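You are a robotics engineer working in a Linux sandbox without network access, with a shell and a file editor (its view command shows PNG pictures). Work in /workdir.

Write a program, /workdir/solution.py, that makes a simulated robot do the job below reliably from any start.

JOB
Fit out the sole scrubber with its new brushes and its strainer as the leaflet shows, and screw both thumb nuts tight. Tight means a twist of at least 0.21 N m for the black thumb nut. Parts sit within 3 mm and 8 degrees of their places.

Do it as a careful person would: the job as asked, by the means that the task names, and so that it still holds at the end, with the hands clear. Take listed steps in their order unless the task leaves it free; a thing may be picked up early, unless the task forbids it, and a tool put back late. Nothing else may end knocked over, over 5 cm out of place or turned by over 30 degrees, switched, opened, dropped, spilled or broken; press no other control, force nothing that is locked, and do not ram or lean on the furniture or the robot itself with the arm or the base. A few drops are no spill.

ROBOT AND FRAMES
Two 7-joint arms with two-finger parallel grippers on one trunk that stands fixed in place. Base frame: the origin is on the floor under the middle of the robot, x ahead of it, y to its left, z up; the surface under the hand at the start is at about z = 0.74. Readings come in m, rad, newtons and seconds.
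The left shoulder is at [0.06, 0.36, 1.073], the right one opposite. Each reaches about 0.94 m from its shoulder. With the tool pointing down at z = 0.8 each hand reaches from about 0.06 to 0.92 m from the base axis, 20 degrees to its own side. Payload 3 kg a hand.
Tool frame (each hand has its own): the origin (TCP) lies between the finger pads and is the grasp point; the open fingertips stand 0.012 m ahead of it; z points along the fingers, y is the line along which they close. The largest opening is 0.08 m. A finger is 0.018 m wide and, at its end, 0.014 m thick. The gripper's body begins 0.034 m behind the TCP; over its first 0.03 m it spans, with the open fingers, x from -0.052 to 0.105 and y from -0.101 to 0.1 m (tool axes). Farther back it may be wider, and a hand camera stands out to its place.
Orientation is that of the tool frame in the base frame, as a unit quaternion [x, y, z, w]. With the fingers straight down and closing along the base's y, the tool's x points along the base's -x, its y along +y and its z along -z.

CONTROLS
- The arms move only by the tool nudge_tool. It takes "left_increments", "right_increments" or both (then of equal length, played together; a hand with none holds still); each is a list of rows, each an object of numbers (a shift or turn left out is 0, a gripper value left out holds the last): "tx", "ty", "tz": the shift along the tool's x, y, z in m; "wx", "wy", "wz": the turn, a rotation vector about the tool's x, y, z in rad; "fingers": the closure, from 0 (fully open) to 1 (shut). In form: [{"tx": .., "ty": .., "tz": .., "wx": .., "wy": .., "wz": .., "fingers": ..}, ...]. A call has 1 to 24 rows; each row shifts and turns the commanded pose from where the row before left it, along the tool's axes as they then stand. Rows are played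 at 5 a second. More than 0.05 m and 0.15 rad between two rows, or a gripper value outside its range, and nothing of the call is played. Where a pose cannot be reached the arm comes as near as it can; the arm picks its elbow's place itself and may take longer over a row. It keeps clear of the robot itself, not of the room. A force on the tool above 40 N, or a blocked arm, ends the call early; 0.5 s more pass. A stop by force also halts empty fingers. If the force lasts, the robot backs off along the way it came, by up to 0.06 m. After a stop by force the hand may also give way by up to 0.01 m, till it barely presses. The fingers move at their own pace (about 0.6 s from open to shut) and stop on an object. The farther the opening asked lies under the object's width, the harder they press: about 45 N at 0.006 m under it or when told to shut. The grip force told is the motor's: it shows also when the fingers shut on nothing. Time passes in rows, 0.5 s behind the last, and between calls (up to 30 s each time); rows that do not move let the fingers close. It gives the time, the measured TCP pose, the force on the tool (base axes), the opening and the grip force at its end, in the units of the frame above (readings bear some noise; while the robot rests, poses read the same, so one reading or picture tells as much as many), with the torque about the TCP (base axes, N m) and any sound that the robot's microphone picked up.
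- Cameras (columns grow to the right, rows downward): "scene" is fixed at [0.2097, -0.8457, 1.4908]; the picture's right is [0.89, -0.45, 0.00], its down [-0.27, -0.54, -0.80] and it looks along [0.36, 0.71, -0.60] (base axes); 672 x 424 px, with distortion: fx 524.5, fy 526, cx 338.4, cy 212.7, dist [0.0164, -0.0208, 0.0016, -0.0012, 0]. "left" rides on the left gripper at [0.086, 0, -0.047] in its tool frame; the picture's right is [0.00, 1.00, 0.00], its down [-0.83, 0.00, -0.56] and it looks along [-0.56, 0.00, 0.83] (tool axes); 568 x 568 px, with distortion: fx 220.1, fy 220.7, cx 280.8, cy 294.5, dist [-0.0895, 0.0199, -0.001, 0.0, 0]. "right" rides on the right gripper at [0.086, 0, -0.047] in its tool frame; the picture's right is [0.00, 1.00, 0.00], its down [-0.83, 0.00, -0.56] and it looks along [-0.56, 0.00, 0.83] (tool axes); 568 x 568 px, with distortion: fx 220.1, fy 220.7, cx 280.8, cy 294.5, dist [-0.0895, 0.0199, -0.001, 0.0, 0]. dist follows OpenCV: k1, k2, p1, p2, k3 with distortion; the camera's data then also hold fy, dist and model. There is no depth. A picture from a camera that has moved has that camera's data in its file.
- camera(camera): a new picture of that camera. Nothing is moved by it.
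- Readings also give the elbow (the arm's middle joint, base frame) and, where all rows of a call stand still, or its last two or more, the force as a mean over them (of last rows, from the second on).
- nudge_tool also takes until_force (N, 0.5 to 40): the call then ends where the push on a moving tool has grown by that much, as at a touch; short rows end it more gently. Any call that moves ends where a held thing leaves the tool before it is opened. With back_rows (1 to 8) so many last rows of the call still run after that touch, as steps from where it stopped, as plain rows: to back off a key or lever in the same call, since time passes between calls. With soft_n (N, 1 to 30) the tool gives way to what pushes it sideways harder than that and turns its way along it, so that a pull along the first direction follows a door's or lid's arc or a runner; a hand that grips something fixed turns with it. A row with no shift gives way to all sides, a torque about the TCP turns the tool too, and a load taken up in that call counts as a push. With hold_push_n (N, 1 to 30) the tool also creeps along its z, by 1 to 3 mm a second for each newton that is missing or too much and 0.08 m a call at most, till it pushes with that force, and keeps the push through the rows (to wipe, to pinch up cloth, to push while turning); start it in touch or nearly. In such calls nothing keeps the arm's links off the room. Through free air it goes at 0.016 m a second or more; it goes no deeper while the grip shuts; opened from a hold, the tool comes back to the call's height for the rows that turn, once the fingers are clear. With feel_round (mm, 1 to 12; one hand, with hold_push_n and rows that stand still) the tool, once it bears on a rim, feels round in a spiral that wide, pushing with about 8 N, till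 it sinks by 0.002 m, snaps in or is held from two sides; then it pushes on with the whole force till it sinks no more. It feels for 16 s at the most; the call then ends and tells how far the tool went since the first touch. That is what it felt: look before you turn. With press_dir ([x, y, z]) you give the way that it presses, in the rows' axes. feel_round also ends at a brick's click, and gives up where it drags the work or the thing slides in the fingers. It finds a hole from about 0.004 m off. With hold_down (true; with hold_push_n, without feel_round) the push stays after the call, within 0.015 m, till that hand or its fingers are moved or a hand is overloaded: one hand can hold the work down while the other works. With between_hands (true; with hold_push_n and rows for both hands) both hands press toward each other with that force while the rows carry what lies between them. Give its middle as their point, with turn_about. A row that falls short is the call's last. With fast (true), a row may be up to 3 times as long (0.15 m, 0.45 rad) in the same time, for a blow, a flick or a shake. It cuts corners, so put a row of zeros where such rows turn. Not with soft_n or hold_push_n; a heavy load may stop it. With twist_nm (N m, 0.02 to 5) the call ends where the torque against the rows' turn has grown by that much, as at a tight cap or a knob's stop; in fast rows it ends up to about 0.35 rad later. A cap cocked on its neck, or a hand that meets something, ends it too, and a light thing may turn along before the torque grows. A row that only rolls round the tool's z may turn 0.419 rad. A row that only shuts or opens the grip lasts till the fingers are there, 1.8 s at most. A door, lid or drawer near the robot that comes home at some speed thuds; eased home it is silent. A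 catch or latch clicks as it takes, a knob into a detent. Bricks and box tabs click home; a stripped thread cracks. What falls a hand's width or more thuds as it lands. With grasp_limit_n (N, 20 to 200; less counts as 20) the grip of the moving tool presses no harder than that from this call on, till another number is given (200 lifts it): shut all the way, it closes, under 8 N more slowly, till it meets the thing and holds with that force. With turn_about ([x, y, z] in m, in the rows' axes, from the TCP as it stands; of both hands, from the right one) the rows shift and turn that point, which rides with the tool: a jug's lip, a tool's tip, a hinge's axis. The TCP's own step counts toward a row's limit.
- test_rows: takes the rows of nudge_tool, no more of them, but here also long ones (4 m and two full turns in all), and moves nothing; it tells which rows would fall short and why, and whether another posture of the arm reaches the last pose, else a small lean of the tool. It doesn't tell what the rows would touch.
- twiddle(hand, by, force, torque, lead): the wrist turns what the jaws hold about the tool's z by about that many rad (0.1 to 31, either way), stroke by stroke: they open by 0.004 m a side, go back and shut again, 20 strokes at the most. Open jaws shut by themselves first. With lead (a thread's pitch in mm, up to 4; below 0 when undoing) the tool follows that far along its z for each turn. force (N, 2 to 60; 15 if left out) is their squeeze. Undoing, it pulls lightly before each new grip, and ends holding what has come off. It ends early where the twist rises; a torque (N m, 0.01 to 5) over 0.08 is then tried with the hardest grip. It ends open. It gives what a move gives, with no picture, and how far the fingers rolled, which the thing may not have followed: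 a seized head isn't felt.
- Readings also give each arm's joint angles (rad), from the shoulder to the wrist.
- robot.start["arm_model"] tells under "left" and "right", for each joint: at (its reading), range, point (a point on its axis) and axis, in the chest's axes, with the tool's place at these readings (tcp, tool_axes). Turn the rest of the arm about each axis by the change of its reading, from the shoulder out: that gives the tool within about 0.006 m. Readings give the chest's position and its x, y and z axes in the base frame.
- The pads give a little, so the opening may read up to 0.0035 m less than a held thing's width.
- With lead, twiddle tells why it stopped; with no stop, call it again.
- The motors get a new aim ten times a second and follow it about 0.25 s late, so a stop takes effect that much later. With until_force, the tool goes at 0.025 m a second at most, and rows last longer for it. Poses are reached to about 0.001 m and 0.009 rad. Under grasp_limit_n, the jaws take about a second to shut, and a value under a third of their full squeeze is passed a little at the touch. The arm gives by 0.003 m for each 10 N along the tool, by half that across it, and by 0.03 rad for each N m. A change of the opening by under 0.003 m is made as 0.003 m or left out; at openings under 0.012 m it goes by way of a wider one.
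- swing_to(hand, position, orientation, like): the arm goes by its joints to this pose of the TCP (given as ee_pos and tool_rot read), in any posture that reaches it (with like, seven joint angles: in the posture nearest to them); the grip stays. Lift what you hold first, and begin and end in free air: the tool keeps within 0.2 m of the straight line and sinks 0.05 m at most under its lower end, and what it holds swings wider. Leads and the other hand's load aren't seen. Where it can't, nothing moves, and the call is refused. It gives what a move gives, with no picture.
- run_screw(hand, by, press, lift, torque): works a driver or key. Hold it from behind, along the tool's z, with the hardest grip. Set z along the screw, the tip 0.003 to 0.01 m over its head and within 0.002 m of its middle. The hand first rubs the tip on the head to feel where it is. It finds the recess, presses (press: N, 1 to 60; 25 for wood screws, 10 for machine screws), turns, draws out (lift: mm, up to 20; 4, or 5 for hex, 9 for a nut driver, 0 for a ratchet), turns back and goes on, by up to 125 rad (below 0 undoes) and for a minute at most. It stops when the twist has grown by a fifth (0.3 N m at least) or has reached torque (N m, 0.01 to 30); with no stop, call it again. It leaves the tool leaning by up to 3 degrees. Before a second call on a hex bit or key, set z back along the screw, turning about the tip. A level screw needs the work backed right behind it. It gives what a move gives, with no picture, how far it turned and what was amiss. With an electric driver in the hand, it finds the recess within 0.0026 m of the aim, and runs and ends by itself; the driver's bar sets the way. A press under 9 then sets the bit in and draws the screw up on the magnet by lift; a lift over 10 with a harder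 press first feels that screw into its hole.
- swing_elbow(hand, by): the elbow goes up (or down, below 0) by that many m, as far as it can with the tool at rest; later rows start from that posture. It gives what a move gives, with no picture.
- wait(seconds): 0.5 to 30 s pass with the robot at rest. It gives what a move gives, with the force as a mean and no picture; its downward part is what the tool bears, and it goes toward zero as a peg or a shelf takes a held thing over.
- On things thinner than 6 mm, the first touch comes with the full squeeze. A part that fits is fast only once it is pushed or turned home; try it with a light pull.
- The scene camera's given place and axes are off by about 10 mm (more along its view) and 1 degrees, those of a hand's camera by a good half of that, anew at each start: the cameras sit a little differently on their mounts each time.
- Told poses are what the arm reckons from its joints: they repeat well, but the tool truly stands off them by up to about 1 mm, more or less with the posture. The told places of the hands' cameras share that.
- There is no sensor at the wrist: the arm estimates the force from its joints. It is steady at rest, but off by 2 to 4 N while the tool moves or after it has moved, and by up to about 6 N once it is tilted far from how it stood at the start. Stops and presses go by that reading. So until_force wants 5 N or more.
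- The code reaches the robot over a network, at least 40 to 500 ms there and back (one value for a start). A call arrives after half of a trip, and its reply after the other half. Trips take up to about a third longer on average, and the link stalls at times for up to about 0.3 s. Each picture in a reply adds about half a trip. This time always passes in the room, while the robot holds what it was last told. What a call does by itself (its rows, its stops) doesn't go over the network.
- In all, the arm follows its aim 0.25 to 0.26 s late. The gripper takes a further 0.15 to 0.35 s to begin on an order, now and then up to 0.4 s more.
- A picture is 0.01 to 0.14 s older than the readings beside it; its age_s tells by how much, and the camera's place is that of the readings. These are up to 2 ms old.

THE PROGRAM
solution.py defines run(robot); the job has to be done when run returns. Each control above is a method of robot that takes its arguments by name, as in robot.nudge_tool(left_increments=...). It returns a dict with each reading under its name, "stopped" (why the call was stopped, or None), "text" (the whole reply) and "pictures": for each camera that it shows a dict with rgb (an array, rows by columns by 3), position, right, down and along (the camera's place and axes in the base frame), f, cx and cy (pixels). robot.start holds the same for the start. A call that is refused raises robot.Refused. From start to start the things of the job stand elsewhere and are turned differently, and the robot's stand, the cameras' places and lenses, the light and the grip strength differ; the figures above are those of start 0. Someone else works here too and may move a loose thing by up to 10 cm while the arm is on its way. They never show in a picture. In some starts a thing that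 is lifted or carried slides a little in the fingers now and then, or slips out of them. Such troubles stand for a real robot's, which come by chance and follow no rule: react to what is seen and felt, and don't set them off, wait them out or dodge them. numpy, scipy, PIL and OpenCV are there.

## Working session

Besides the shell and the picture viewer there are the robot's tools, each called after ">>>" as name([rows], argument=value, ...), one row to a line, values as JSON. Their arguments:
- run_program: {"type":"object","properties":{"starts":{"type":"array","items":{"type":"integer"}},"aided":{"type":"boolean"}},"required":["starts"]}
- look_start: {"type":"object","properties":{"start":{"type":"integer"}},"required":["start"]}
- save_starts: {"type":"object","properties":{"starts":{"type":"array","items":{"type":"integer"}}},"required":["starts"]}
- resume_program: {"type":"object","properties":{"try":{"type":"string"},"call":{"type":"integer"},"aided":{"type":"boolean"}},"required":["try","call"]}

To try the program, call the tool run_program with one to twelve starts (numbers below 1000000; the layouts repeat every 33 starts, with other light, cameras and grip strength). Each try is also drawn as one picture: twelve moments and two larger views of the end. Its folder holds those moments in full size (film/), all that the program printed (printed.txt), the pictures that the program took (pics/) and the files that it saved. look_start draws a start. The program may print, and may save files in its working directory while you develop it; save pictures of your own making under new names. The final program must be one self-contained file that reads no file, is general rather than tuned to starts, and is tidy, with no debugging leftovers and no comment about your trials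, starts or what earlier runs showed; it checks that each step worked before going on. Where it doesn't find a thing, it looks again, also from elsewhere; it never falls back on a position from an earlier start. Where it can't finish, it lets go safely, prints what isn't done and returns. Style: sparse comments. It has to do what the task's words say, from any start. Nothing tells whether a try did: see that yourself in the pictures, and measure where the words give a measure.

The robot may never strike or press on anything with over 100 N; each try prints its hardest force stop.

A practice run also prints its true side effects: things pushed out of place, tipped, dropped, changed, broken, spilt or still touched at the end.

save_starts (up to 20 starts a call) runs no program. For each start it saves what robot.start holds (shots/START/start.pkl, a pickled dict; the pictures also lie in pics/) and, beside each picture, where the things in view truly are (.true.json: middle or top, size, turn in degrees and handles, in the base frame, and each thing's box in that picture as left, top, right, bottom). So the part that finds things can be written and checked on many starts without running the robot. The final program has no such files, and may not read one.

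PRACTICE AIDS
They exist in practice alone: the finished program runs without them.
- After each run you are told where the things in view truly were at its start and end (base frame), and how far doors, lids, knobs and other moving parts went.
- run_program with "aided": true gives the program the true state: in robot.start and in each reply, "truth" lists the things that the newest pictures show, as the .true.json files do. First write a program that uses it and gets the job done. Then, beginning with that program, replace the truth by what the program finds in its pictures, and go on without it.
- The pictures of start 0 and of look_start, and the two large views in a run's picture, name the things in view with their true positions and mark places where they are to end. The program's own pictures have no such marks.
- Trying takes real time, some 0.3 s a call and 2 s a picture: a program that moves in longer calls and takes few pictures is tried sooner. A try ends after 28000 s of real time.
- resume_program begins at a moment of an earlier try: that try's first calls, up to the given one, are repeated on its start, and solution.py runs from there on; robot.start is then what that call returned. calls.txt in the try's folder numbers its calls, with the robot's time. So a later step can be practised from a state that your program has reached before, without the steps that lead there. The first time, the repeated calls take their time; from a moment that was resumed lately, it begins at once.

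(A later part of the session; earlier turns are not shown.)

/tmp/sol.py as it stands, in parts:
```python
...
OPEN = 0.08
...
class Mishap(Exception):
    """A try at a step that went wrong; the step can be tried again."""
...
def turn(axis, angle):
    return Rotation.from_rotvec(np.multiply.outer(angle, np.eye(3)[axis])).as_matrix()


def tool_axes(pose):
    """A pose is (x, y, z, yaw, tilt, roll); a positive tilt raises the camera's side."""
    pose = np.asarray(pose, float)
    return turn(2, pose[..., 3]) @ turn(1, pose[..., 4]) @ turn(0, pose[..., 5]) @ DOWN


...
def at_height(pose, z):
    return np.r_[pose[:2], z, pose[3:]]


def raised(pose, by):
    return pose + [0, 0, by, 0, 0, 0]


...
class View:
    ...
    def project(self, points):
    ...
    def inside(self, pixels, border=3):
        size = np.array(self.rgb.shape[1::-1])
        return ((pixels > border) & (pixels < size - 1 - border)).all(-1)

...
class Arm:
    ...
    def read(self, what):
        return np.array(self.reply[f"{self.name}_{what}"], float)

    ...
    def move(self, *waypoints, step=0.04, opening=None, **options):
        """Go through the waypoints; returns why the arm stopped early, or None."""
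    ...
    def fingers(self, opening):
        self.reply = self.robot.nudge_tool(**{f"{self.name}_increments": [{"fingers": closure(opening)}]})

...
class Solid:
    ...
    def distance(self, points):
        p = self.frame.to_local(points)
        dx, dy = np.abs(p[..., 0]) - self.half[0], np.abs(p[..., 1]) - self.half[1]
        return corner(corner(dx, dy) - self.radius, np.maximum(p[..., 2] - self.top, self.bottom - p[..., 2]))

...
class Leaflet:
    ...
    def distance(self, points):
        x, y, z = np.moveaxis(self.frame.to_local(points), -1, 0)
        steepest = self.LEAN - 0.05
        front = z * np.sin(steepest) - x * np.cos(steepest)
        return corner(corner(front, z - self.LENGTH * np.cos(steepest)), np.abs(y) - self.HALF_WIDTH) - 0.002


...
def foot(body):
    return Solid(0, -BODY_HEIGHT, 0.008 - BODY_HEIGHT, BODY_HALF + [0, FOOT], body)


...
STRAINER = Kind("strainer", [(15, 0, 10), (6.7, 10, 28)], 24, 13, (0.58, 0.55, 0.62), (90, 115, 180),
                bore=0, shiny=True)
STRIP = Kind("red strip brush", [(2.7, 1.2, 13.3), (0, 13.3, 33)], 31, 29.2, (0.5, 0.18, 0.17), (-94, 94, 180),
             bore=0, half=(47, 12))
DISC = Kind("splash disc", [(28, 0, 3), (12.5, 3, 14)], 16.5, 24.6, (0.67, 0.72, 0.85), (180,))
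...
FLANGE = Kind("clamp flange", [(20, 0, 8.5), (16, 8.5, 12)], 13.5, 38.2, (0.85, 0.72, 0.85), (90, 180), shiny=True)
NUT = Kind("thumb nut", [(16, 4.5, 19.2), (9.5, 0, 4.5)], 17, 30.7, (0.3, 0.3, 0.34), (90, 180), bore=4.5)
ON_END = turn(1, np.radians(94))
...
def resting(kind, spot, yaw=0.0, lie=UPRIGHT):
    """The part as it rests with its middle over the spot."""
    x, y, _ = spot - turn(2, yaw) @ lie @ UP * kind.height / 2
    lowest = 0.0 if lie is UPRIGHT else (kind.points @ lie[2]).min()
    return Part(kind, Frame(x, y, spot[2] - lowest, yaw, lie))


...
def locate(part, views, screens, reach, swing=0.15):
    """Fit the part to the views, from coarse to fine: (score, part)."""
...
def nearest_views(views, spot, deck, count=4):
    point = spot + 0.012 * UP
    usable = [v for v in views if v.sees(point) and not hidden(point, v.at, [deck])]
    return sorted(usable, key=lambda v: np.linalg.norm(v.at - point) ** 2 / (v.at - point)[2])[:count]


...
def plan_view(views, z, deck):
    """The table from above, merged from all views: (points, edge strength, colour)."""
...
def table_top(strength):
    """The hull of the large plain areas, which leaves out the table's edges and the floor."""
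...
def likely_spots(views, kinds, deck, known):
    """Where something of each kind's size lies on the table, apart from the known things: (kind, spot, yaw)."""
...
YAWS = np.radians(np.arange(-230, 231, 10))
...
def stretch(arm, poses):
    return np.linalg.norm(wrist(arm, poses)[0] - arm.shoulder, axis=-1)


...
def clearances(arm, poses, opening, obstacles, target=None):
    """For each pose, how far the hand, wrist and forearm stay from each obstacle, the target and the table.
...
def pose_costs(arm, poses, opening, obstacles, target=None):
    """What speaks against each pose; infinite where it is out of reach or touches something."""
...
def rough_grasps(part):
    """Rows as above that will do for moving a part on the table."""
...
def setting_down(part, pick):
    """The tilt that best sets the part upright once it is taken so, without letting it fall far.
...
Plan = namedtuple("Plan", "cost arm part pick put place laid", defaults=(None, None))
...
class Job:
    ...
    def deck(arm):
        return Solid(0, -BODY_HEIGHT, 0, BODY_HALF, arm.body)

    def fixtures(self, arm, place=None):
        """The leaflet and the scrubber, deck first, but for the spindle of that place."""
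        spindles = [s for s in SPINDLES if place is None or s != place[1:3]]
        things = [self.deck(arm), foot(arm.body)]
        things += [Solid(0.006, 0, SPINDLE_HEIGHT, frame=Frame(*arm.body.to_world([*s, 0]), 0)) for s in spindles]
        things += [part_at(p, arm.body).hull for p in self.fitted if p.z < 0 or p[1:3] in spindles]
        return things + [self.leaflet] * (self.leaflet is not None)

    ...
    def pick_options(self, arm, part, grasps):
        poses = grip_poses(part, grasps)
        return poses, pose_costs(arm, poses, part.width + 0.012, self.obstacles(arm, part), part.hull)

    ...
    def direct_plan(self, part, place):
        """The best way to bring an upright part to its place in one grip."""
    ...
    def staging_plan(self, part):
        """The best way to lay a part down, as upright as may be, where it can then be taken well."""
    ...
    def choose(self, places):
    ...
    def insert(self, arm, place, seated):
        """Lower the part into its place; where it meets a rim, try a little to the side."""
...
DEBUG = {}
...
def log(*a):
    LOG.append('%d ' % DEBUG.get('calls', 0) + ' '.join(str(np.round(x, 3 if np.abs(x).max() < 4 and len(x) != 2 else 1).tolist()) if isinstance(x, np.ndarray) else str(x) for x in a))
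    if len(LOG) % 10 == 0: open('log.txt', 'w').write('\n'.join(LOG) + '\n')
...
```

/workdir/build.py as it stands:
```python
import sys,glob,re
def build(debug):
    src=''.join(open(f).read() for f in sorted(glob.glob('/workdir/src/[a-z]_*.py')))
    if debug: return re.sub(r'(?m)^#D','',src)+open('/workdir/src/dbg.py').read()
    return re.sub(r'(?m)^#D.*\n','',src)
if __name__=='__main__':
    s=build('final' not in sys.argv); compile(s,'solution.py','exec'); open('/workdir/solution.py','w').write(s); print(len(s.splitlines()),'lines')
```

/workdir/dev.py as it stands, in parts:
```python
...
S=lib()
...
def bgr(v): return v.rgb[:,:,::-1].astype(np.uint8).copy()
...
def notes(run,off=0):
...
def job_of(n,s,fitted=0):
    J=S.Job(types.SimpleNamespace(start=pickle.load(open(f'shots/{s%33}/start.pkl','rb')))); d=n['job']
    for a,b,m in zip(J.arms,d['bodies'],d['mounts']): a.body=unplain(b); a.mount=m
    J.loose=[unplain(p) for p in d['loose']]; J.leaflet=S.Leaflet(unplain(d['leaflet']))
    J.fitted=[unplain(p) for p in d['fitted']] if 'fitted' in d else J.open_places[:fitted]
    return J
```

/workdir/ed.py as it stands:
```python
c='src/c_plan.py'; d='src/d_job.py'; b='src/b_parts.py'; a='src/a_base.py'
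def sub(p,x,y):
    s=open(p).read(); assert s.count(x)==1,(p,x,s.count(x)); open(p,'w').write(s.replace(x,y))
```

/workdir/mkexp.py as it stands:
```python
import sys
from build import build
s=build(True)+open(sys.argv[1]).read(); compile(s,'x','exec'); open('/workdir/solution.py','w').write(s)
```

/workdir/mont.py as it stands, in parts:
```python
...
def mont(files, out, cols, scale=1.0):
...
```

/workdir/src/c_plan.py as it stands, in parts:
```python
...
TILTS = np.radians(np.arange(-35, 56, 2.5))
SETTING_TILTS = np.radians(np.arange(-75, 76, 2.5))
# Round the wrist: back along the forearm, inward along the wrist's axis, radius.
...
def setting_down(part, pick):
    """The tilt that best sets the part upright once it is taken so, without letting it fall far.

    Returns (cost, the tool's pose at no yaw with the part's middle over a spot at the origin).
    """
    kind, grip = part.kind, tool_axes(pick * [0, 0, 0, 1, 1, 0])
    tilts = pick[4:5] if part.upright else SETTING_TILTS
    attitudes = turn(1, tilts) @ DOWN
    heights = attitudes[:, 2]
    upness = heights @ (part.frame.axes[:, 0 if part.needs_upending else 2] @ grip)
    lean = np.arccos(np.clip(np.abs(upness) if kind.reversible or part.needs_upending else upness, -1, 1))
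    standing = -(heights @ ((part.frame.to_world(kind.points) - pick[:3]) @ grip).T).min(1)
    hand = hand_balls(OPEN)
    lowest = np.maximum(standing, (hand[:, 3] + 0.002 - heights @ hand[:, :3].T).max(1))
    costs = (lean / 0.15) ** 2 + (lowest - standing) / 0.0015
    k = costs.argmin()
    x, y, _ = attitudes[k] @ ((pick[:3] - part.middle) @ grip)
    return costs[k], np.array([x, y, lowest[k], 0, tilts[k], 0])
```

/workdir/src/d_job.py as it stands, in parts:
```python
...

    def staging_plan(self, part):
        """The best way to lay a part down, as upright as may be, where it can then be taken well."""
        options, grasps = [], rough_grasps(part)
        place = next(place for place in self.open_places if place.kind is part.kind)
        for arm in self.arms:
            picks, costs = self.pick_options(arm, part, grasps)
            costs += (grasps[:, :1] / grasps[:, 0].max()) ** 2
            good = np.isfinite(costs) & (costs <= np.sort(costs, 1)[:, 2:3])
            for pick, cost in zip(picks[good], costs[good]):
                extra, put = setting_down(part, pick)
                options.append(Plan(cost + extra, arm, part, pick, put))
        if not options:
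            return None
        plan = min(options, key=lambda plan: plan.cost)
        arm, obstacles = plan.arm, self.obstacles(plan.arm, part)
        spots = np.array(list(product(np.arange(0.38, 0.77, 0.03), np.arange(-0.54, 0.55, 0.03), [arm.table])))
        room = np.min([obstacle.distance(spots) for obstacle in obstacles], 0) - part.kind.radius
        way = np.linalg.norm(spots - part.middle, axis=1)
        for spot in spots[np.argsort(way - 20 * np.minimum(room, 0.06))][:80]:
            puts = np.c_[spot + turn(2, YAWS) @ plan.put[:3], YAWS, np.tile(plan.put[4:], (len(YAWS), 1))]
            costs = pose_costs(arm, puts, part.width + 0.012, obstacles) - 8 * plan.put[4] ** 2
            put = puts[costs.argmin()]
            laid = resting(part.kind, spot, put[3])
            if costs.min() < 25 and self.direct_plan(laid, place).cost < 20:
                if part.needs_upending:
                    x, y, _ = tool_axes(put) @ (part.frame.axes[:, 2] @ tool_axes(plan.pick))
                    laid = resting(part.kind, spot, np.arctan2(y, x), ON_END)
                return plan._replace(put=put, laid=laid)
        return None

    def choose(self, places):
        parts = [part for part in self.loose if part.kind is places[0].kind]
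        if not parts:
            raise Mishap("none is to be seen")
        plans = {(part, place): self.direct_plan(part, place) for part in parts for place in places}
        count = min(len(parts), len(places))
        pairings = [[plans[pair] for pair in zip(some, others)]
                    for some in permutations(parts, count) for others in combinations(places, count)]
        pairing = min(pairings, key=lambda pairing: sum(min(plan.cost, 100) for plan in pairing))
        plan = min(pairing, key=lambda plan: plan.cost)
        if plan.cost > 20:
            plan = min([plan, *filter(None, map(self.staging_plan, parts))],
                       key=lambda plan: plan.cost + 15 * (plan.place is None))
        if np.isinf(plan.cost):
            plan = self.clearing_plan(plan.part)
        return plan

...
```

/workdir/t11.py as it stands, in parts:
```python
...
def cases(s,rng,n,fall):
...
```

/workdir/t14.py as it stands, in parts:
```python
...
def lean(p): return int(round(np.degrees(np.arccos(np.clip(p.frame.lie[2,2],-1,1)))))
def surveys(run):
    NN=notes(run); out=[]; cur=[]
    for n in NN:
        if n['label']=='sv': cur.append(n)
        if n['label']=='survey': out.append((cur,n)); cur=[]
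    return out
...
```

```bash
cd /workdir && cat > /tmp/p.py <<'EOF'
from ed import *
s=open(d).read(); i=s.index('    def staging_plan('); j=s.index('    def choose(')
open(d,'w').write(s[:i]+'''    def staging_plan(self, part):
        """The best way to lay a part down, as upright as may be, where it can then be taken well; or None."""
        options, grasps = [], rough_grasps(part)
        for arm in self.arms:
            picks, costs = self.pick_options(arm, part, grasps)
            costs += (grasps[:, :1] / grasps[:, 0].max()) ** 2
            good = np.isfinite(costs) & (costs <= np.sort(costs, 1)[:, 2:3])
            for pick, cost in zip(picks[good], costs[good]):
                extra, put = setting_down(part, pick)
                options.append(Plan(cost + extra, arm, part, pick, put))
        best = {}
        for plan in sorted(options, key=lambda plan: plan.cost):
            best.setdefault((plan.arm, round(2 * plan.put[4])), plan)
        return next(filter(None, map(self.at_free_spot, best.values())), None)

    def at_free_spot(self, plan):
        arm, part = plan.arm, plan.part
        place = next(place for place in self.open_places if place.kind is part.kind)
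        obstacles = self.obstacles(arm, part)
        spots = np.array(list(product(np.arange(0.38, 0.77, 0.03), np.arange(-0.54, 0.55, 0.03), [arm.table])))
        room = np.min([obstacle.distance(spots) for obstacle in obstacles], 0) - part.kind.radius
        way = np.linalg.norm(spots - part.middle, axis=1)
        for spot in spots[np.argsort(way - 20 * np.minimum(room, 0.06))][:80]:
            puts = np.c_[spot + turn(2, YAWS) @ plan.put[:3], YAWS, np.tile(plan.put[4:], (len(YAWS), 1))]
            costs = pose_costs(arm, puts, part.width + 0.012, obstacles) - 8 * plan.put[4] ** 2
            put = puts[costs.argmin()]
            laid = resting(part.kind, spot, put[3])
            if costs.min() < 25 and self.direct_plan(laid, place).cost < 20:
                if part.needs_upending:
                    x, y, _ = tool_axes(put) @ (part.frame.axes[:, 2] @ tool_axes(plan.pick))
                    laid = resting(part.kind, spot, np.arctan2(y, x), ON_END)
                return plan._replace(put=put, laid=laid)
        return None

'''+s[j:])
sub(c,"(lowest - standing) / 0.0015\n","(lowest - standing) / 0.0015 + 3 * tilts ** 2\n")
sub(c,"np.arange(-75, 76, 2.5)","np.arange(-70, 71, 2.5)")
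EOF
python /tmp/p.py
cat > t17.py <<'EOF'
# dry run of the righting of fallen parts on the true layouts
from t11 import *
from t14 import lean
for s in map(int,sys.argv[1:]):
    rng=np.random.default_rng(s); out=[]
    for J,q,place in cases(s,rng,1,True):
        if q.upright: continue
        keep=J.loose; J.loose=[p for p in keep if p.kind is not q.kind or p is q]; o='%s@%d(%.2f,%.2f):'%(q.kind.name[-5:],lean(q),*q.middle[:2])
        for k in range(5):
            try: p=J.choose([place])
            except S.Mishap as m: o+=' FAIL'; break
            if p.place: break
            o+=' %s%s%.0f t%.0f>%.0f z%.0f'%('' if p.part.kind is q.kind else 'clear ',p.arm.name[0],p.cost,*np.degrees([p.pick[4],p.put[4]]),p.put[2]*1000-740)
            J.loose.remove(p.part); J.loose.append(p.laid)
        J.loose=keep; out.append(o)
    print(s,' | '.join(out),flush=True)
EOF
(timeout 570 python t17.py 0 1 2 3 4 5 > /tmp/o1 2>&1 &  timeout 570 python t17.py 6 7 8 9 10 11 > /tmp/o2 2>&1; wait; cat /tmp/o1 /tmp/o2)
```

```text
0 brush@94(0.80,-0.14): r7 t-18>68 z63 l8 t-30>60 z26 | brush@94(0.96,0.30): FAIL |  disc@180(0.64,-0.45): r92 t-35>70 z36 |  ring@90(0.62,0.26): l7 t-25>53 z17 | pacer@90(0.51,-0.23): r7 t-28>53 z17 |  ring@90(0.75,0.39): l7 t-30>50 z15 |  ring@90(0.85,-0.46): r7 t-30>50 z15 | pacer@90(0.47,0.57): l7 t-28>53 z17 |  ring@90(0.62,0.35): l6 t-30>50 z15 | lange@90(0.73,-0.22): r7 t-32>50 z15 | lange@180(0.79,0.50): l101 t-35>70 z36
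1 brush@94(0.81,0.02): l5 t-22>63 z51 l10 t35>-45 z38 | brush@94(0.69,-0.35): r6 t28>-58 z63 r8 t-30>60 z26 |  disc@180(0.45,-0.08): r92 t-35>70 z36 |  disc@180(0.68,0.04): l94 t-35>70 z36 | pacer@90(0.78,-0.08): r15 t-7>58 z22 |  ring@90(0.66,-0.56): r7 t-30>50 z15 | lange@90(0.79,-0.46): r8 t-32>50 z15
2 brush@94(0.77,-0.28): r7 t-15>70 z39 r10 t35>-45 z38 |  disc@180(0.38,-0.19): r92 t-35>70 z36 |  ring@90(0.81,-0.35): r7 t-30>50 z15 | pacer@90(0.37,0.18): l7 t-28>53 z17 | pacer@90(0.80,-0.18): r16 t-15>53 z16 |  ring@90(0.59,0.28): r7 t-30>50 z15 | pacer@90(0.51,0.11): l7 t-28>53 z17 |  ring@90(0.81,-0.52): r7 t-30>50 z15 |  ring@90(0.76,0.23): l7 t-30>50 z15 | lange@90(0.61,-0.38): r8 t-28>53 z16
3 brush@94(0.80,0.18): l9 t-12>70 z87 r9 t-30>60 z26 |  ring@90(0.84,0.51): l7 t-30>50 z15 | pacer@90(0.74,-0.06): r8 t-28>53 z17 | lange@180(0.54,0.61): l101 t-35>70 z36
4 brush@94(0.44,0.09): r6 t-25>60 z75 r10 t35>-45 z38 | brush@180(0.77,0.28): l5 t-22>63 z50 l8 t-30>60 z26 |  disc@180(0.46,-0.21): r92 t-35>70 z36 |  ring@90(0.53,0.61): l6 t-30>50 z15 | pacer@90(0.80,-0.32): r7 t-28>53 z17 | pacer@90(0.62,0.23): l14 t-30>53 z17 |  ring@90(0.76,0.16): l14 t-12>60 z26 | pacer@90(0.49,-0.28): l8 t-28>53 z17
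5 brush@180(0.64,-0.17): r6 t25>-58 z62 r10 t35>-45 z38 | brush@94(0.74,0.39): l5 t-20>65 z51 l8 t-30>60 z26 |  disc@180(0.37,0.28): l92 t-35>70 z36 |  disc@180(0.40,-0.04): r92 t-35>70 z36 |  ring@90(0.77,0.24): l7 t-30>50 z15 | pacer@90(0.73,-0.32): r7 t-28>53 z17 |  ring@90(0.81,0.06): l32 t-12>60 z26 | pacer@90(0.39,-0.16): r7 t-28>53 z17 |  ring@90(0.68,0.36): l7 t-30>50 z15 | lange@180(0.55,0.50): l101 t-35>70 z36
6 brush@94(0.75,0.36): l7 t18>-68 z87 l9 t-30>60 z26 | brush@94(0.64,-0.37): r6 t-22>63 z51 r9 t-30>60 z26 |  disc@180(0.78,-0.25): r93 t-35>70 z36 | pacer@90(0.83,-0.30): r9 t-28>53 z17 |  ring@90(0.90,-0.55): r8 t-35>53 z18 | pacer@90(0.82,-0.25): r9 t-28>53 z17 | pacer@90(0.54,0.26): l7 t-28>53 z17 | lange@90(0.74,0.12): l14 t-10>58 z22
7 brush@94(0.63,-0.38): r6 t-22>63 z51 r9 t-30>60 z26 | brush@180(0.68,0.22): l6 t-22>63 z50 r8 t-30>60 z26 |  disc@180(0.68,-0.27): r93 t-35>70 z36 |  ring@90(0.46,-0.08): r6 t-30>50 z15 |  ring@90(0.45,0.38): r7 t-30>50 z15 | pacer@90(0.67,-0.26): r9 t42>-35 z18 | pacer@90(0.70,0.17): l8 t-28>53 z17 |  ring@90(0.48,-0.17): l8 t-28>55 z21 |  ring@90(0.59,0.41): l6 t-30>50 z15 |  ring@90(0.43,-0.34): r6 t-30>50 z15 | lange@180(0.50,0.31): l101 t-35>70 z36 | lange@90(0.76,-0.41): r9 t-28>53 z16
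8 brush@94(0.82,-0.34): r12 t20>-65 z87 r8 t-30>60 z26 | brush@94(0.73,0.20): l5 t-22>63 z51 l8 t-30>60 z26 |  disc@180(0.69,0.20): l92 t-35>70 z36 |  ring@90(0.74,-0.23): r9 t-25>53 z17 | pacer@90(0.72,0.42): l7 t-28>53 z17 |  ring@90(0.40,-0.04): r6 t-30>50 z15 | lange@90(0.37,-0.31): l8 t-32>50 z15
9 brush@180(0.80,0.13): l6 t-18>68 z62 l8 t-30>60 z26 | brush@180(0.53,-0.38): r5 t-22>63 z50 r8 t-30>60 z26 |  disc@180(0.50,-0.03): r92 t-35>70 z36 |  disc@180(0.80,-0.14): r103 t-35>70 z36 |  ring@90(0.77,-0.25): r11 t-12>60 z26 | pacer@90(0.49,-0.23): r8 t-28>53 z17 | pacer@90(0.65,-0.32): r7 t-28>53 z17 |  ring@90(0.56,0.15): l7 t-30>50 z15 | lange@180(0.82,-0.44): r101 t-35>70 z36 | lange@180(0.38,0.22): l101 t-35>70 z36
10 brush@180(0.79,-0.25): r5 t-22>63 z50 r8 t-30>60 z26 | brush@94(0.76,0.22): l6 t-22>63 z75 l13 t-15>68 z35 |  disc@180(0.63,0.37): l92 t-35>70 z36 |  ring@90(0.62,0.46): l7 t-30>50 z15 |  ring@90(0.47,0.07): l8 t-30>50 z15 | pacer@90(0.86,0.01): l20 t-32>50 z17 | pacer@90(0.75,0.14): l10 t-28>53 z17 | lange@90(0.88,0.34): l8 t-32>50 z15 | lange@180(0.82,-0.06): r102 t-35>70 z36
11 brush@94(0.71,0.26): l5 t-22>63 z51 l10 t35>-45 z38 |  disc@180(0.56,0.17): l92 t-35>70 z36 | pacer@90(0.79,0.25): l7 t-28>53 z17 |  ring@90(0.64,-0.47): r7 t-30>50 z15 | pacer@90(0.40,-0.42): r7 t-28>53 z17 | pacer@90(0.86,0.20): l13 t-30>53 z17 | lange@90(0.43,0.09): r9 t-25>53 z17 | lange@180(0.50,-0.20): r101 t-35>70 z36
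```

```bash
cd /workdir && cat > e2.py <<'EOF'

_carry_out, _carry = Job.carry_out, Job.carry
def carry_out(self, plan):
    DEBUG['plan'] = plan; _carry_out(self, plan)
def carry(self, arm, goal):
    rng = DEBUG.setdefault('rng', np.random.default_rng(int(self.robot.start['left_ee_pos'][0] * 1e4) + SEED)); plan = DEBUG['plan']
    key = (plan.part.kind, len(self.fitted))
    if plan.place and key not in DEBUG.setdefault('dropped', set()):
        DEBUG['dropped'].add(key)
        if rng.random() < (0.8 if plan.part.kind in (STRIP, NUT, STRAINER) else 0.5 if plan.part.kind in (FLANGE, DISC) else 0.2):
            arm.move(raised(arm.pose, 0.03), step=0.015); p = at_height(arm.pose, 0.93); arm.move(p)
            q = p.copy(); q[4] = rng.choice([-0.3, 0.8]) if abs(p[3]) < 1 else p[4]; q[5] = rng.choice([-1, 1]) * rng.uniform(0.4, 0.7)
            if clearances(arm, q[None], OPEN, self.fixtures(arm)).min() < 0.02 or stretch(arm, q) > 0.71: q[5] *= -1
            if clearances(arm, q[None], OPEN, self.fixtures(arm)).min() > 0.02 and stretch(arm, q) < 0.71: arm.move(q)
            arm.fingers(OPEN); arm.move(p); log('TIPPED', plan.part.kind.name)
            raise Mishap('injected')
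    _carry(self, arm, goal)
Job.carry_out, Job.carry = carry_out, carry
SEED = 0
EOF
python mkexp.py e2.py
cat > ev.py <<'EOF'
import sys,re,glob
# only the unusual lines of the logs
for run in sorted(sum([glob.glob(f'runs/{a}*') for a in sys.argv[1:]],[])):
    print('==',run, open(run+'/printed.txt').read().strip()[-500:]); head=None; o=[]
    for l in open(run+'/log.txt'):
        l=l.rstrip(); w=l.split(); t=None
        if w[-1] in('Place','STAGE'):
            v=[float(x) for x in re.findall(r'-?\d+\.\d+',l)]
            head='\n%s %s %s%.0f (%.2f,%.2f) y%.0f t%.0f>%.0f r%.0f'%(w[0],' '.join(w[1:-15]),w[-15][0],*v[-13:-10],v[-9]*57.3,v[-8]*57.3,v[-2]*57.3,v[-7]*57.3)
            if w[-1]=='STAGE': t='STAGE'
        elif w[1]=='look': t=float(w[2])<0.28 and 'look'+w[2]
        elif w[1]=='gap': t=abs(float(w[2]))>2 and 'gap'+w[2]
        elif w[1]=='in': t='[0.0, 0.0]' not in l and 'peck'
        elif w[1]=='seated': t=(float(w[2])<0.24 or float(w[2])<float(w[3])+0.02) and 'seated%s/%s'%(w[2],w[3])
        elif w[1]=='twiddle': t=None
        elif w[1]=='SOUND': t='thud' in l and 'thud'
        elif w[1]=='inspect':
            tr=l.split('true')[1].strip(); sc=re.findall(r'(\d+):([\d.]+)',l); b=max(sc,key=lambda s:float(s[1]))
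            t=(tr not in('[]','[0]','[None]') or (b[0]!='0' and float(b[1])>0.2) or (tr=='[]' and 0.2<float(b[1])<0.3)) and '%s%s'%(tr,','.join(a+':'+c[1:] for a,c in sc)) or 'i'
        elif w[1]=='survey': t=(int(w[0])>100 or w[2]!=w[4]) and 'S%s/%s'%(w[2],w[4])
        elif w[1] in('body','cal','laid','unwind'): t=None
        elif w[1]=='TIPPED': t='TIPPED'
        elif 'injected' in l: t=None
        else: t=' '.join(w[1:])[:70]+';'
        if t:
            if head: o.append(head); head=None
            o.append(t)
    print(' '.join(o).strip())
EOF
python ev.py 023 | head -5
```

```text
== runs/023_start1 Traceback (most recent call last):
  File "solution.py", line 1342, in run
    job.upset={STRIP}; job.survey(); job.fit(P[1:3])
                                     ~~~~~~~^^^^^^^^
  File "solution.py", line 1272, in fit
```

>>> run_program(starts=[5,6,7,8], aided=true)

```text
start 5: the program ran to its end; ended at 2038 s after 1076 calls; force stops 0; side effects: none; picture: runs/026_start5/film.png
truly, at the start (base frame, m): splash disc middle [0.476, 0.232, 0.747], turned 166.0 degrees; black brush ring middle [0.725, 0.225, 0.75], turned 105.0 degrees; orange spacer middle [0.39, 0.34, 0.747], turned 101.0 degrees; blue brush ring middle [0.764, -0.003, 0.75], turned -101.0 degrees; orange spacer middle [0.628, 0.398, 0.747], turned -129.0 degrees; white brush ring middle [0.606, 0.314, 0.75], turned -85.0 degrees; clamp flange middle [0.594, 0.487, 0.746], turned 135.0 degrees; red strip brush middle [0.729, 0.384, 0.757], turned -179.0 degrees; splash disc middle [0.394, -0.033, 0.747], turned 125.0 degrees; black brush ring middle [0.469, 0.114, 0.75], turned -13.0 degrees; orange spacer middle [0.53, -0.15, 0.747], turned -81.0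 degrees; blue brush ring middle [0.543, -0.45, 0.75], turned 160.0 degrees; orange spacer middle [0.725, -0.322, 0.747], turned -6.0 degrees; white brush ring middle [0.651, -0.398, 0.75], turned -87.0 degrees; clamp flange middle [0.762, -0.255, 0.746], turned -17.0 degrees; red strip brush middle [0.637, -0.149, 0.757], turned -114.0 degrees
truly, at the end (base frame, m): splash disc middle [0.635, 0.132, 0.797], turned -45.0 degrees; black brush ring middle [0.635, 0.133, 0.814], turned 106.0 degrees; blue brush ring middle [0.635, 0.131, 0.848], turned 110.0 degrees; white brush ring middle [0.635, 0.132, 0.881], turned -98.0 degrees; clamp flange middle [0.635, 0.131, 0.897], turned 125.0 degrees; red strip brush middle [0.635, 0.075, 0.796], turned -90.0 degrees; splash disc middle [0.635, -0.032, 0.797], turned 148.0 degrees; black brush ring middle [0.635, -0.032, 0.814], turned -3.0 degrees; blue brush ring middle [0.636, -0.032, 0.848], turned 170.0 degrees; white brush ring middle [0.635, -0.032, 0.882], turned -77.0 degrees; clamp flange middle [0.635, -0.032, 0.898], turned -6.0 degrees; red strip brush middle [0.636, 0.025, 0.796], turned -90.0 degrees; drain strainer middle [0.557, 0.049, 0.794], turned 73.0 degrees; black thumb nut middle [0.935, 0.404, 0.755], turned -155.0 degrees; black thumb nut middle [0.635, -0.032, 0.914], turned -88.0 degrees
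Stopped: a thumb nut could not be fitted: the hands cannot get at it. Not fitted: thumb nut

start 6: the program ran to its end; ended at 2414 s after 1401 calls; force stops 0; side effects: none; picture: runs/026_start6/film.png
truly, at the start (base frame, m): splash disc middle [0.628, 0.088, 0.747], turned 85.0 degrees; black brush ring middle [0.43, 0.05, 0.75], turned 159.0 degrees; orange spacer middle [0.731, 0.112, 0.747], turned 2.0 degrees; blue brush ring middle [0.685, 0.212, 0.75], turned -113.0 degrees; orange spacer middle [0.548, 0.261, 0.747], turned -105.0 degrees; white brush ring middle [0.701, 0.345, 0.75], turned -91.0 degrees; clamp flange middle [0.81, 0.139, 0.746], turned 86.0 degrees; red strip brush middle [0.849, 0.214, 0.757], turned 105.0 degrees; splash disc middle [0.823, -0.158, 0.747], turned 170.0 degrees; black brush ring middle [0.491, -0.238, 0.75], turned 8.0 degrees; orange spacer middle [0.84, -0.299, 0.747], turned 85.0 degrees; blue brush ring middle [0.866, -0.516, 0.75], turned -67.0 degrees; orange spacer middle [0.703, -0.29, 0.747], turned -50.0 degrees; white brush ring middle [0.708, -0.485, 0.75], turned -25.0 degrees; clamp flange middle [0.552, -0.554, 0.746], turned -166.0 degrees; red strip brush middle [0.631, -0.367, 0.757], turned 161.0 degrees
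truly, at the end (base frame, m): splash disc middle [0.685, -0.018, 0.797], turned 135.0 degrees; black brush ring middle [0.685, -0.018, 0.814], turned 126.0 degrees; blue brush ring middle [0.685, -0.018, 0.848], turned -15.0 degrees; orange spacer middle [0.685, -0.018, 0.831], turned -117.0 degrees; clamp flange middle [0.685, -0.017, 0.897], turned 87.0 degrees; red strip brush middle [0.684, -0.075, 0.796], turned 90.0 degrees; splash disc middle [0.685, -0.182, 0.797], turned 153.0 degrees; black brush ring middle [0.685, -0.182, 0.814], turned 8.0 degrees; orange spacer middle [0.685, -0.182, 0.831], turned 84.0 degrees; blue brush ring middle [0.686, -0.182, 0.848], turned -58.0 degrees; orange spacer middle [0.685, -0.182, 0.865], turned -119.0 degrees; white brush ring middle [0.686, -0.182, 0.882], turned -25.0 degrees; clamp flange middle [0.685, -0.182, 0.898], turned -156.0 degrees; red strip brush middle [0.684, -0.125, 0.796], turned 90.0 degrees; drain strainer middle [0.607, -0.1, 0.794], turned 41.0 degrees; black thumb nut middle [0.307, 0.539, 0.75], turned 125.0 degrees
Stopped: a thumb nut could not be fitted: none is to be seen. Not fitted: thumb nut

start 7: the program ran to its end; ended at 1077 s after 654 calls; force stops 0; side effects: none; picture: runs/026_start7/film.png
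truly, at the start (base frame, m): splash disc middle [0.462, -0.005, 0.747], turned 106.0 degrees; black brush ring middle [0.482, 0.381, 0.75], turned 100.0 degrees; orange spacer middle [0.787, 0.175, 0.747], turned 117.0 degrees; blue brush ring middle [0.626, 0.37, 0.75], turned -104.0 degrees; orange spacer middle [0.754, 0.314, 0.747], turned 72.0 degrees; white brush ring middle [0.893, 0.23, 0.75], turned -114.0 degrees; clamp flange middle [0.485, 0.259, 0.746], turned 130.0 degrees; red strip brush middle [0.703, 0.15, 0.757], turned 63.0 degrees; splash disc middle [0.765, -0.244, 0.747], turned 107.0 degrees; black brush ring middle [0.5, -0.087, 0.75], turned 83.0 degrees; orange spacer middle [0.532, -0.273, 0.747], turned -33.0 degrees; blue brush ring middle [0.43, -0.207, 0.75], turned 150.0 degrees; orange spacer middle [0.652, -0.226, 0.747], turned 150.0 degrees; white brush ring middle [0.447, -0.318, 0.75], turned -167.0 degrees; clamp flange middle [0.738, -0.382, 0.746], turned 75.0 degrees; red strip brush middle [0.616, -0.364, 0.757], turned 156.0 degrees
truly, at the end (base frame, m): splash disc middle [0.462, -0.005, 0.747], turned 106.0 degrees; black brush ring middle [0.482, 0.381, 0.75], turned 100.0 degrees; orange spacer middle [0.787, 0.175, 0.747], turned 117.0 degrees; blue brush ring middle [0.626, 0.37, 0.75], turned -104.0 degrees; orange spacer middle [0.754, 0.314, 0.747], turned 72.0 degrees; white brush ring middle [0.893, 0.23, 0.75], turned -114.0 degrees; clamp flange middle [0.485, 0.259, 0.746], turned 130.0 degrees; red strip brush middle [0.648, 0.211, 0.757], turned -101.0 degrees; splash disc middle [0.765, -0.244, 0.747], turned 107.0 degrees; black brush ring middle [0.5, -0.087, 0.75], turned 83.0 degrees;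 orange spacer middle [0.532, -0.273, 0.747], turned -33.0 degrees; blue brush ring middle [0.43, -0.207, 0.75], turned 150.0 degrees; orange spacer middle [0.652, -0.226, 0.747], turned 150.0 degrees; white brush ring middle [0.447, -0.318, 0.75], turned -167.0 degrees; clamp flange middle [0.738, -0.382, 0.746], turned 75.0 degrees; red strip brush middle [0.635, -0.075, 0.796], turned 90.0 degrees
Stopped: a red strip brush could not be fitted: injected. Not fitted: red strip brush, splash disc, splash disc, black ring, black ring, spacer, spacer, blue ring, blue ring, spacer, spacer, white ring, white ring, clamp flange, clamp flange, thumb nut, thumb nut

start 8: the program ran to its end; ended at 1289 s after 674 calls; force stops 0; side effects: none; picture: runs/026_start8/film.png
truly, at the start (base frame, m): splash disc middle [0.613, 0.142, 0.747], turned -152.0 degrees; black brush ring middle [0.641, 0.395, 0.75], turned 13.0 degrees; orange spacer middle [0.72, 0.417, 0.747], turned 60.0 degrees; blue brush ring middle [0.829, 0.354, 0.75], turned 34.0 degrees; orange spacer middle [0.754, 0.129, 0.747], turned -1.0 degrees; white brush ring middle [0.446, 0.1, 0.75], turned 114.0 degrees; clamp flange middle [0.524, 0.252, 0.746], turned -34.0 degrees; red strip brush middle [0.717, 0.213, 0.757], turned -9.0 degrees; splash disc middle [0.486, -0.253, 0.747], turned 4.0 degrees; black brush ring middle [0.758, -0.207, 0.75], turned -35.0 degrees; orange spacer middle [0.55, -0.319, 0.747], turned 141.0 degrees; blue brush ring middle [0.859, -0.323, 0.75], turned -108.0 degrees; orange spacer middle [0.579, -0.251, 0.747], turned 163.0 degrees; white brush ring middle [0.748, -0.457, 0.75], turned 26.0 degrees; clamp flange middle [0.408, -0.271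, 0.746], turned -162.0 degrees; red strip brush middle [0.722, -0.331, 0.757], turned -180.0 degrees
truly, at the end (base frame, m): splash disc middle [0.613, 0.142, 0.747], turned -152.0 degrees; black brush ring middle [0.641, 0.395, 0.75], turned 13.0 degrees; orange spacer middle [0.754, 0.129, 0.747], turned -1.0 degrees; white brush ring middle [0.446, 0.1, 0.75], turned 114.0 degrees; clamp flange middle [0.524, 0.252, 0.746], turned -34.0 degrees; red strip brush middle [0.591, 0.541, 0.79], turned 90.0 degrees; splash disc middle [0.486, -0.253, 0.747], turned 4.0 degrees; black brush ring middle [0.758, -0.207, 0.75], turned -35.0 degrees; orange spacer middle [0.55, -0.319, 0.747], turned 141.0 degrees; blue brush ring middle [0.859, -0.323, 0.75], turned -108.0 degrees; orange spacer middle [0.579, -0.251, 0.747], turned 163.0 degrees; white brush ring middle [0.748, -0.457, 0.75], turned 26.0 degrees; clamp flange middle [0.408, -0.271, 0.746], turned -162.0 degrees; red strip brush middle [0.634, -0.075, 0.796], turned 90.0 degrees; black thumb nut middle [0.657, 0.217, 0.75], turned -13.0 degrees; black thumb nut middle [0.662, -0.254, 0.75], turned 51.0 degrees
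Stopped: a red strip brush could not be fitted: the fingers did not close on it. Not fitted: red strip brush, splash disc, splash disc, black ring, black ring, spacer, spacer, blue ring, blue ring, spacer, spacer, white ring, white ring, clamp flange, clamp flange, thumb nut, thumb nut
```

```bash
cd /workdir && python ev.py 026
```

```text
== runs/026_start5 Stopped: a thumb nut could not be fitted: the hands cannot get at it. Not fitted: thumb nut
77 strainer r0 (0.81,-0.16) y10 t-5>-5 r0 gap-13.0 MISHAP the fingers did not close on it; i i i i S19/19 
132 strainer r0 (0.76,-0.17) y0 t0>0 r0 thud TIPPED i i i i S19/19 
273 splash disc l0 (0.48,0.23) y0 t0>0 r0 thud TIPPED i i S16/16 
363 splash disc r0 (0.40,-0.03) y10 t0>0 r0 thud TIPPED i S15/15 
623 spacer r0 (0.39,0.34) y20 t-5>-5 r0 thud TIPPED i S7/7 
705 white ring l0 (0.60,0.31) y0 t0>0 r0 thud TIPPED i i i S6/6 
795 white ring r0 (0.65,-0.40) y0 t0>0 r0 peck 
877 thumb nut r0 (0.48,-0.34) y0 t0>0 r0 thud TIPPED i i S2/2 
969 thumb nut l0 (0.79,0.15) y0 t0>0 r0 thud TIPPED []0:.20,89:.39,180:.14 i S1/1 MISHAP the hands cannot get at it; []0:.21,89:.41,180:.16 S1/1 MISHAP the hands cannot get at it;
== runs/026_start6 Stopped: a thumb nut could not be fitted: none is to be seen. Not fitted: thumb nut
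77 strainer r0 (0.49,-0.13) y10 t0>0 r0 thud TIPPED i i i SHORT [0.294, -0.363, 0.983, -0.971, -0.245, 0.004] [0.28, -0.44, 0.85; TRAVEL the arm fell short [0.307, -0.39, 0.988, -0.954, -0.239, -0.003; i i S19/19 
184 red strip brush r1 (0.64,-0.33) y71 t10>10 r0 thud TIPPED i i S18/18 
247 red strip brush r1 (0.68,-0.34) y6 t15>15 r0 peck 
276 red strip brush l15 (0.82,0.21) y15 t-20>-20 r0 thud TIPPED i S17/17 
358 splash disc l0 (0.63,0.09) y-60 t-5>-5 r0 thud TIPPED i i S16/16 
492 black ring l0 (0.43,0.05) y-10 t0>0 r0 thud TIPPED [90]0:.00,89:.37 S13/13 
550 black ring l7 (0.51,0.25) y-30 t-30>50 r0 STAGE [180]0:.34,89:.15 S13/13 
685 blue ring l0 (0.69,0.21) y0 t0>0 r0 thud TIPPED [180]0:.44,89:.28 i S10/10 
875 white ring l0 (0.70,0.34) y0 t0>0 r0 thud TIPPED i i S5/5 
1004 thumb nut l0 (0.55,0.38) y0 t0>0 r0 thud TIPPED i S1/2 
1060 thumb nut r1 (0.59,-0.27) y-90 t0>0 r0 peck peck MISHAP none is to be seen; S0/1 MISHAP none is to be seen; S0/1 MISHAP none is to be seen; i S0/1 MISHAP none is to be seen; i S0/1 MISHAP none is to be seen; i S0/1 MISHAP none is to be seen; i S0/1 MISHAP none is to be seen; S0/1 MISHAP none is to be seen; S0/1
== runs/026_start7 Stopped: a red strip brush could not be fitted: injected. Not fitted: red strip brush, splash disc, splash disc, black ring, black ring, spacer, spacer, blue ring, blue ring, spacer, spacer, white ring, white ring, clamp flange, clamp flange, thumb nut, thumb nut
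SHORT [0.476, 0.619, 1.041, 0.004, 0.0, 0.0] [0.48, 0.62, 1.04, 0.0, 0; 
80 strainer l1 (0.74,0.01) y20 t5>5 r0 thud TIPPED i i i i i S19/19 
178 red strip brush l1 (0.73,0.13) y-27 t10>10 r0 thud TIPPED i [94]0:.30,94:.48,94:.35,180:.23 S18/18 
243 red strip brush r1 (0.63,-0.33) y66 t10>10 r0 gap-29.2 MISHAP the fingers did not close on it; i [94]0:.29,94:.47,94:.36,180:.24 S18/18 
328 red strip brush l19 (0.74,0.06) y-97 t-23>63 r-8 STAGE DESCENT [-0.3, 0.3, 4.9, -4.7, 1.4, -1.7] [2.2, 0.0, 0.0]; MISHAP something is in the hand's way; [94]0:.29,94:.50,94:.36,180:.25 S17/17 
380 red strip brush l19 (0.74,0.06) y-97 t-23>63 r-8 STAGE DESCENT [-0.3, -0.0, 4.6, -0.0, 0.1, -3.8] [1.6, -0.4, -0.2]; MISHAP something is in the hand's way; [94]0:.29,94:.49,94:.37,180:.25 S17/17 
432 red strip brush l19 (0.74,0.06) y-97 t-23>63 r-8 STAGE 
450 red strip brush r10 (0.65,0.20) y109 t-30>60 r0 STAGE i S17/17 
513 red strip brush l13 (0.69,0.20) y-10 t10>10 r0 thud TIPPED [180]0:.17,94:.18,94:.21,180:.24 S17/17 
570 red strip brush l6 (0.71,0.21) y-66 t-23>63 r0 STAGE look0.27 
587 red strip brush r8 (0.64,0.21) y30 t-30>60 r0 STAGE SHORT [0.596, 0.175, 0.98, 1.853, 0.373, -0.003] [0.624, 0.215, 0.806,; i S17/17
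== runs/026_start8 Stopped: a red strip brush could not be fitted: the fingers did not close on it. Not fitted: red strip brush, splash disc, splash disc, black ring, black ring, spacer, spacer, blue ring, blue ring, spacer, spacer, white ring, white ring, clamp flange, clamp flange, thumb nut, thumb nut
77 strainer r0 (0.78,-0.06) y10 t-5>-5 r0 gap-13.0 MISHAP the fingers did not close on it; i i i i i i S19/19 
144 strainer l2 (0.76,-0.02) y-10 t0>0 r0 thud TIPPED i i i S19/19 
216 strainer r3 (0.73,-0.14) y-30 t10>10 r0 peck 
243 red strip brush l1 (0.72,0.25) y81 t10>10 r0 thud TIPPED i [94]0:.32,94:.34,94:.50,180:.29 S17/18 
331 red strip brush l5 (0.73,0.22) y26 t-20>65 r0 STAGE 
347 red strip brush l8 (0.70,0.27) y-26 t-30>60 r0 STAGE [13]0:.21,94:.32,94:.30,180:.22 S16/17 
409 red strip brush l6 (0.68,0.27) y66 t-20>65 r0 STAGE gap-3.9 MISHAP the fingers did not close on it; [13]0:.24,94:.27,94:.29,180:.27 S16/17 
465 red strip brush l6 (0.68,0.27) y68 t-23>63 r0 STAGE gap-3.4 MISHAP the fingers did not close on it; [12]0:.30,94:.30,94:.30,180:.30 S16/17 
522 red strip brush l6 (0.68,0.27) y72 t-20>65 r0 STAGE gap-3.9 MISHAP the fingers did not close on it; [12]0:.29,94:.28,94:.25,180:.30 S16/17 
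577 red strip brush l6 (0.67,0.28) y70 t-23>63 r0 STAGE 
595 red strip brush l8 (0.55,0.51) y20 t-30>60 r0 STAGE [180]0:.31,94:.27,94:.24,180:.38 S17/17 
657 red strip brush l5 (0.56,0.51) y20 t-23>63 r0 STAGE look0.26
```

```bash
cd /workdir && cat > /tmp/q.py <<'EOF'
import sys; sys.path.insert(0,'/workdir')
from t14 import *
ims=[]
SV=surveys('026_start6')
for sv,n in SV[-3:]:
    J=job_of(n,6); V=[m.v for m in sv]; deck=J.deck(J.arms[1]); spot=np.array([0.307,0.539,0.74])
    P,st,col=S.plan_view(V,deck.frame.origin[2]-0.038,deck); m=S.table_top(st); col=col.copy(); col[~m]*=[0.5,1.3,0.5]
    near=S.nearest_views(V,spot,deck); print(len(near),[v.project(spot).round() for v in V[:12] if v.inside(v.project(spot))],S.locate(S.resting(S.NUT,spot),near,[deck],0.01)[0],[s[1] for s in S.likely_spots(V,[S.NUT],deck,[J.leaflet,S.foot(deck.frame)]) if s[1][0]<0.4])
    ims.append(np.clip(col[::-1,::-1,::-1],0,255).astype(np.uint8))
mont(ims,'v/b.png',3)
ims=[]
for n in notes('026_start7'):
    if n['label']=='blocked': ims.append(bgr(n.v)[::1]); print(n.v.tcp)
    if n['label']=='pick' and 328<n['call']<340: ims.append(bgr(n.v))
for n in notes('026_start8'):
    if n['label'] in('laid','insp') and 320<n['call']<410: ims.append(bgr(n.v)); print(n['label'],n['call'])
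mont([cv2.resize(i,(360,360),interpolation=cv2.INTER_AREA) for i in ims],'v/a.png',4)
EOF
python /tmp/q.py; grep -n "^33[0-9]\|^32[89]" runs/026_start7/log.txt | cut -c1-220
```

```text
1 [array([381.,  86.])] 0.021542692048921414 []
1 [array([555., 216.]), array([368., 143.])] 0.06985496197066489 []
1 [array([380.,  86.])] 0.05175871568026137 []
[0.737 0.055 0.767]
[0.738 0.057 0.766]
laid 345
laid 363
insp 406
insp 409
46:328  seated 0.59 0.00
47:328 red strip brush left 19.0 [0.74, 0.057, 0.761, -1.693, -0.393, -0.14] [0.653, 0.212, 0.827, 0.524, 1.091, 0.0] STAGE
48:332  look 0.31 [-0.8, -0.9] q [-0.1, 1.1, 0.7, 1.2, -0.2, 1.1, -1.3] w 30
49:334  DESCENT [-0.3, 0.3, 4.9, -4.7, 1.4, -1.7] [2.2, 0.0, 0.0]
50:337  MISHAP something is in the hand's way
```

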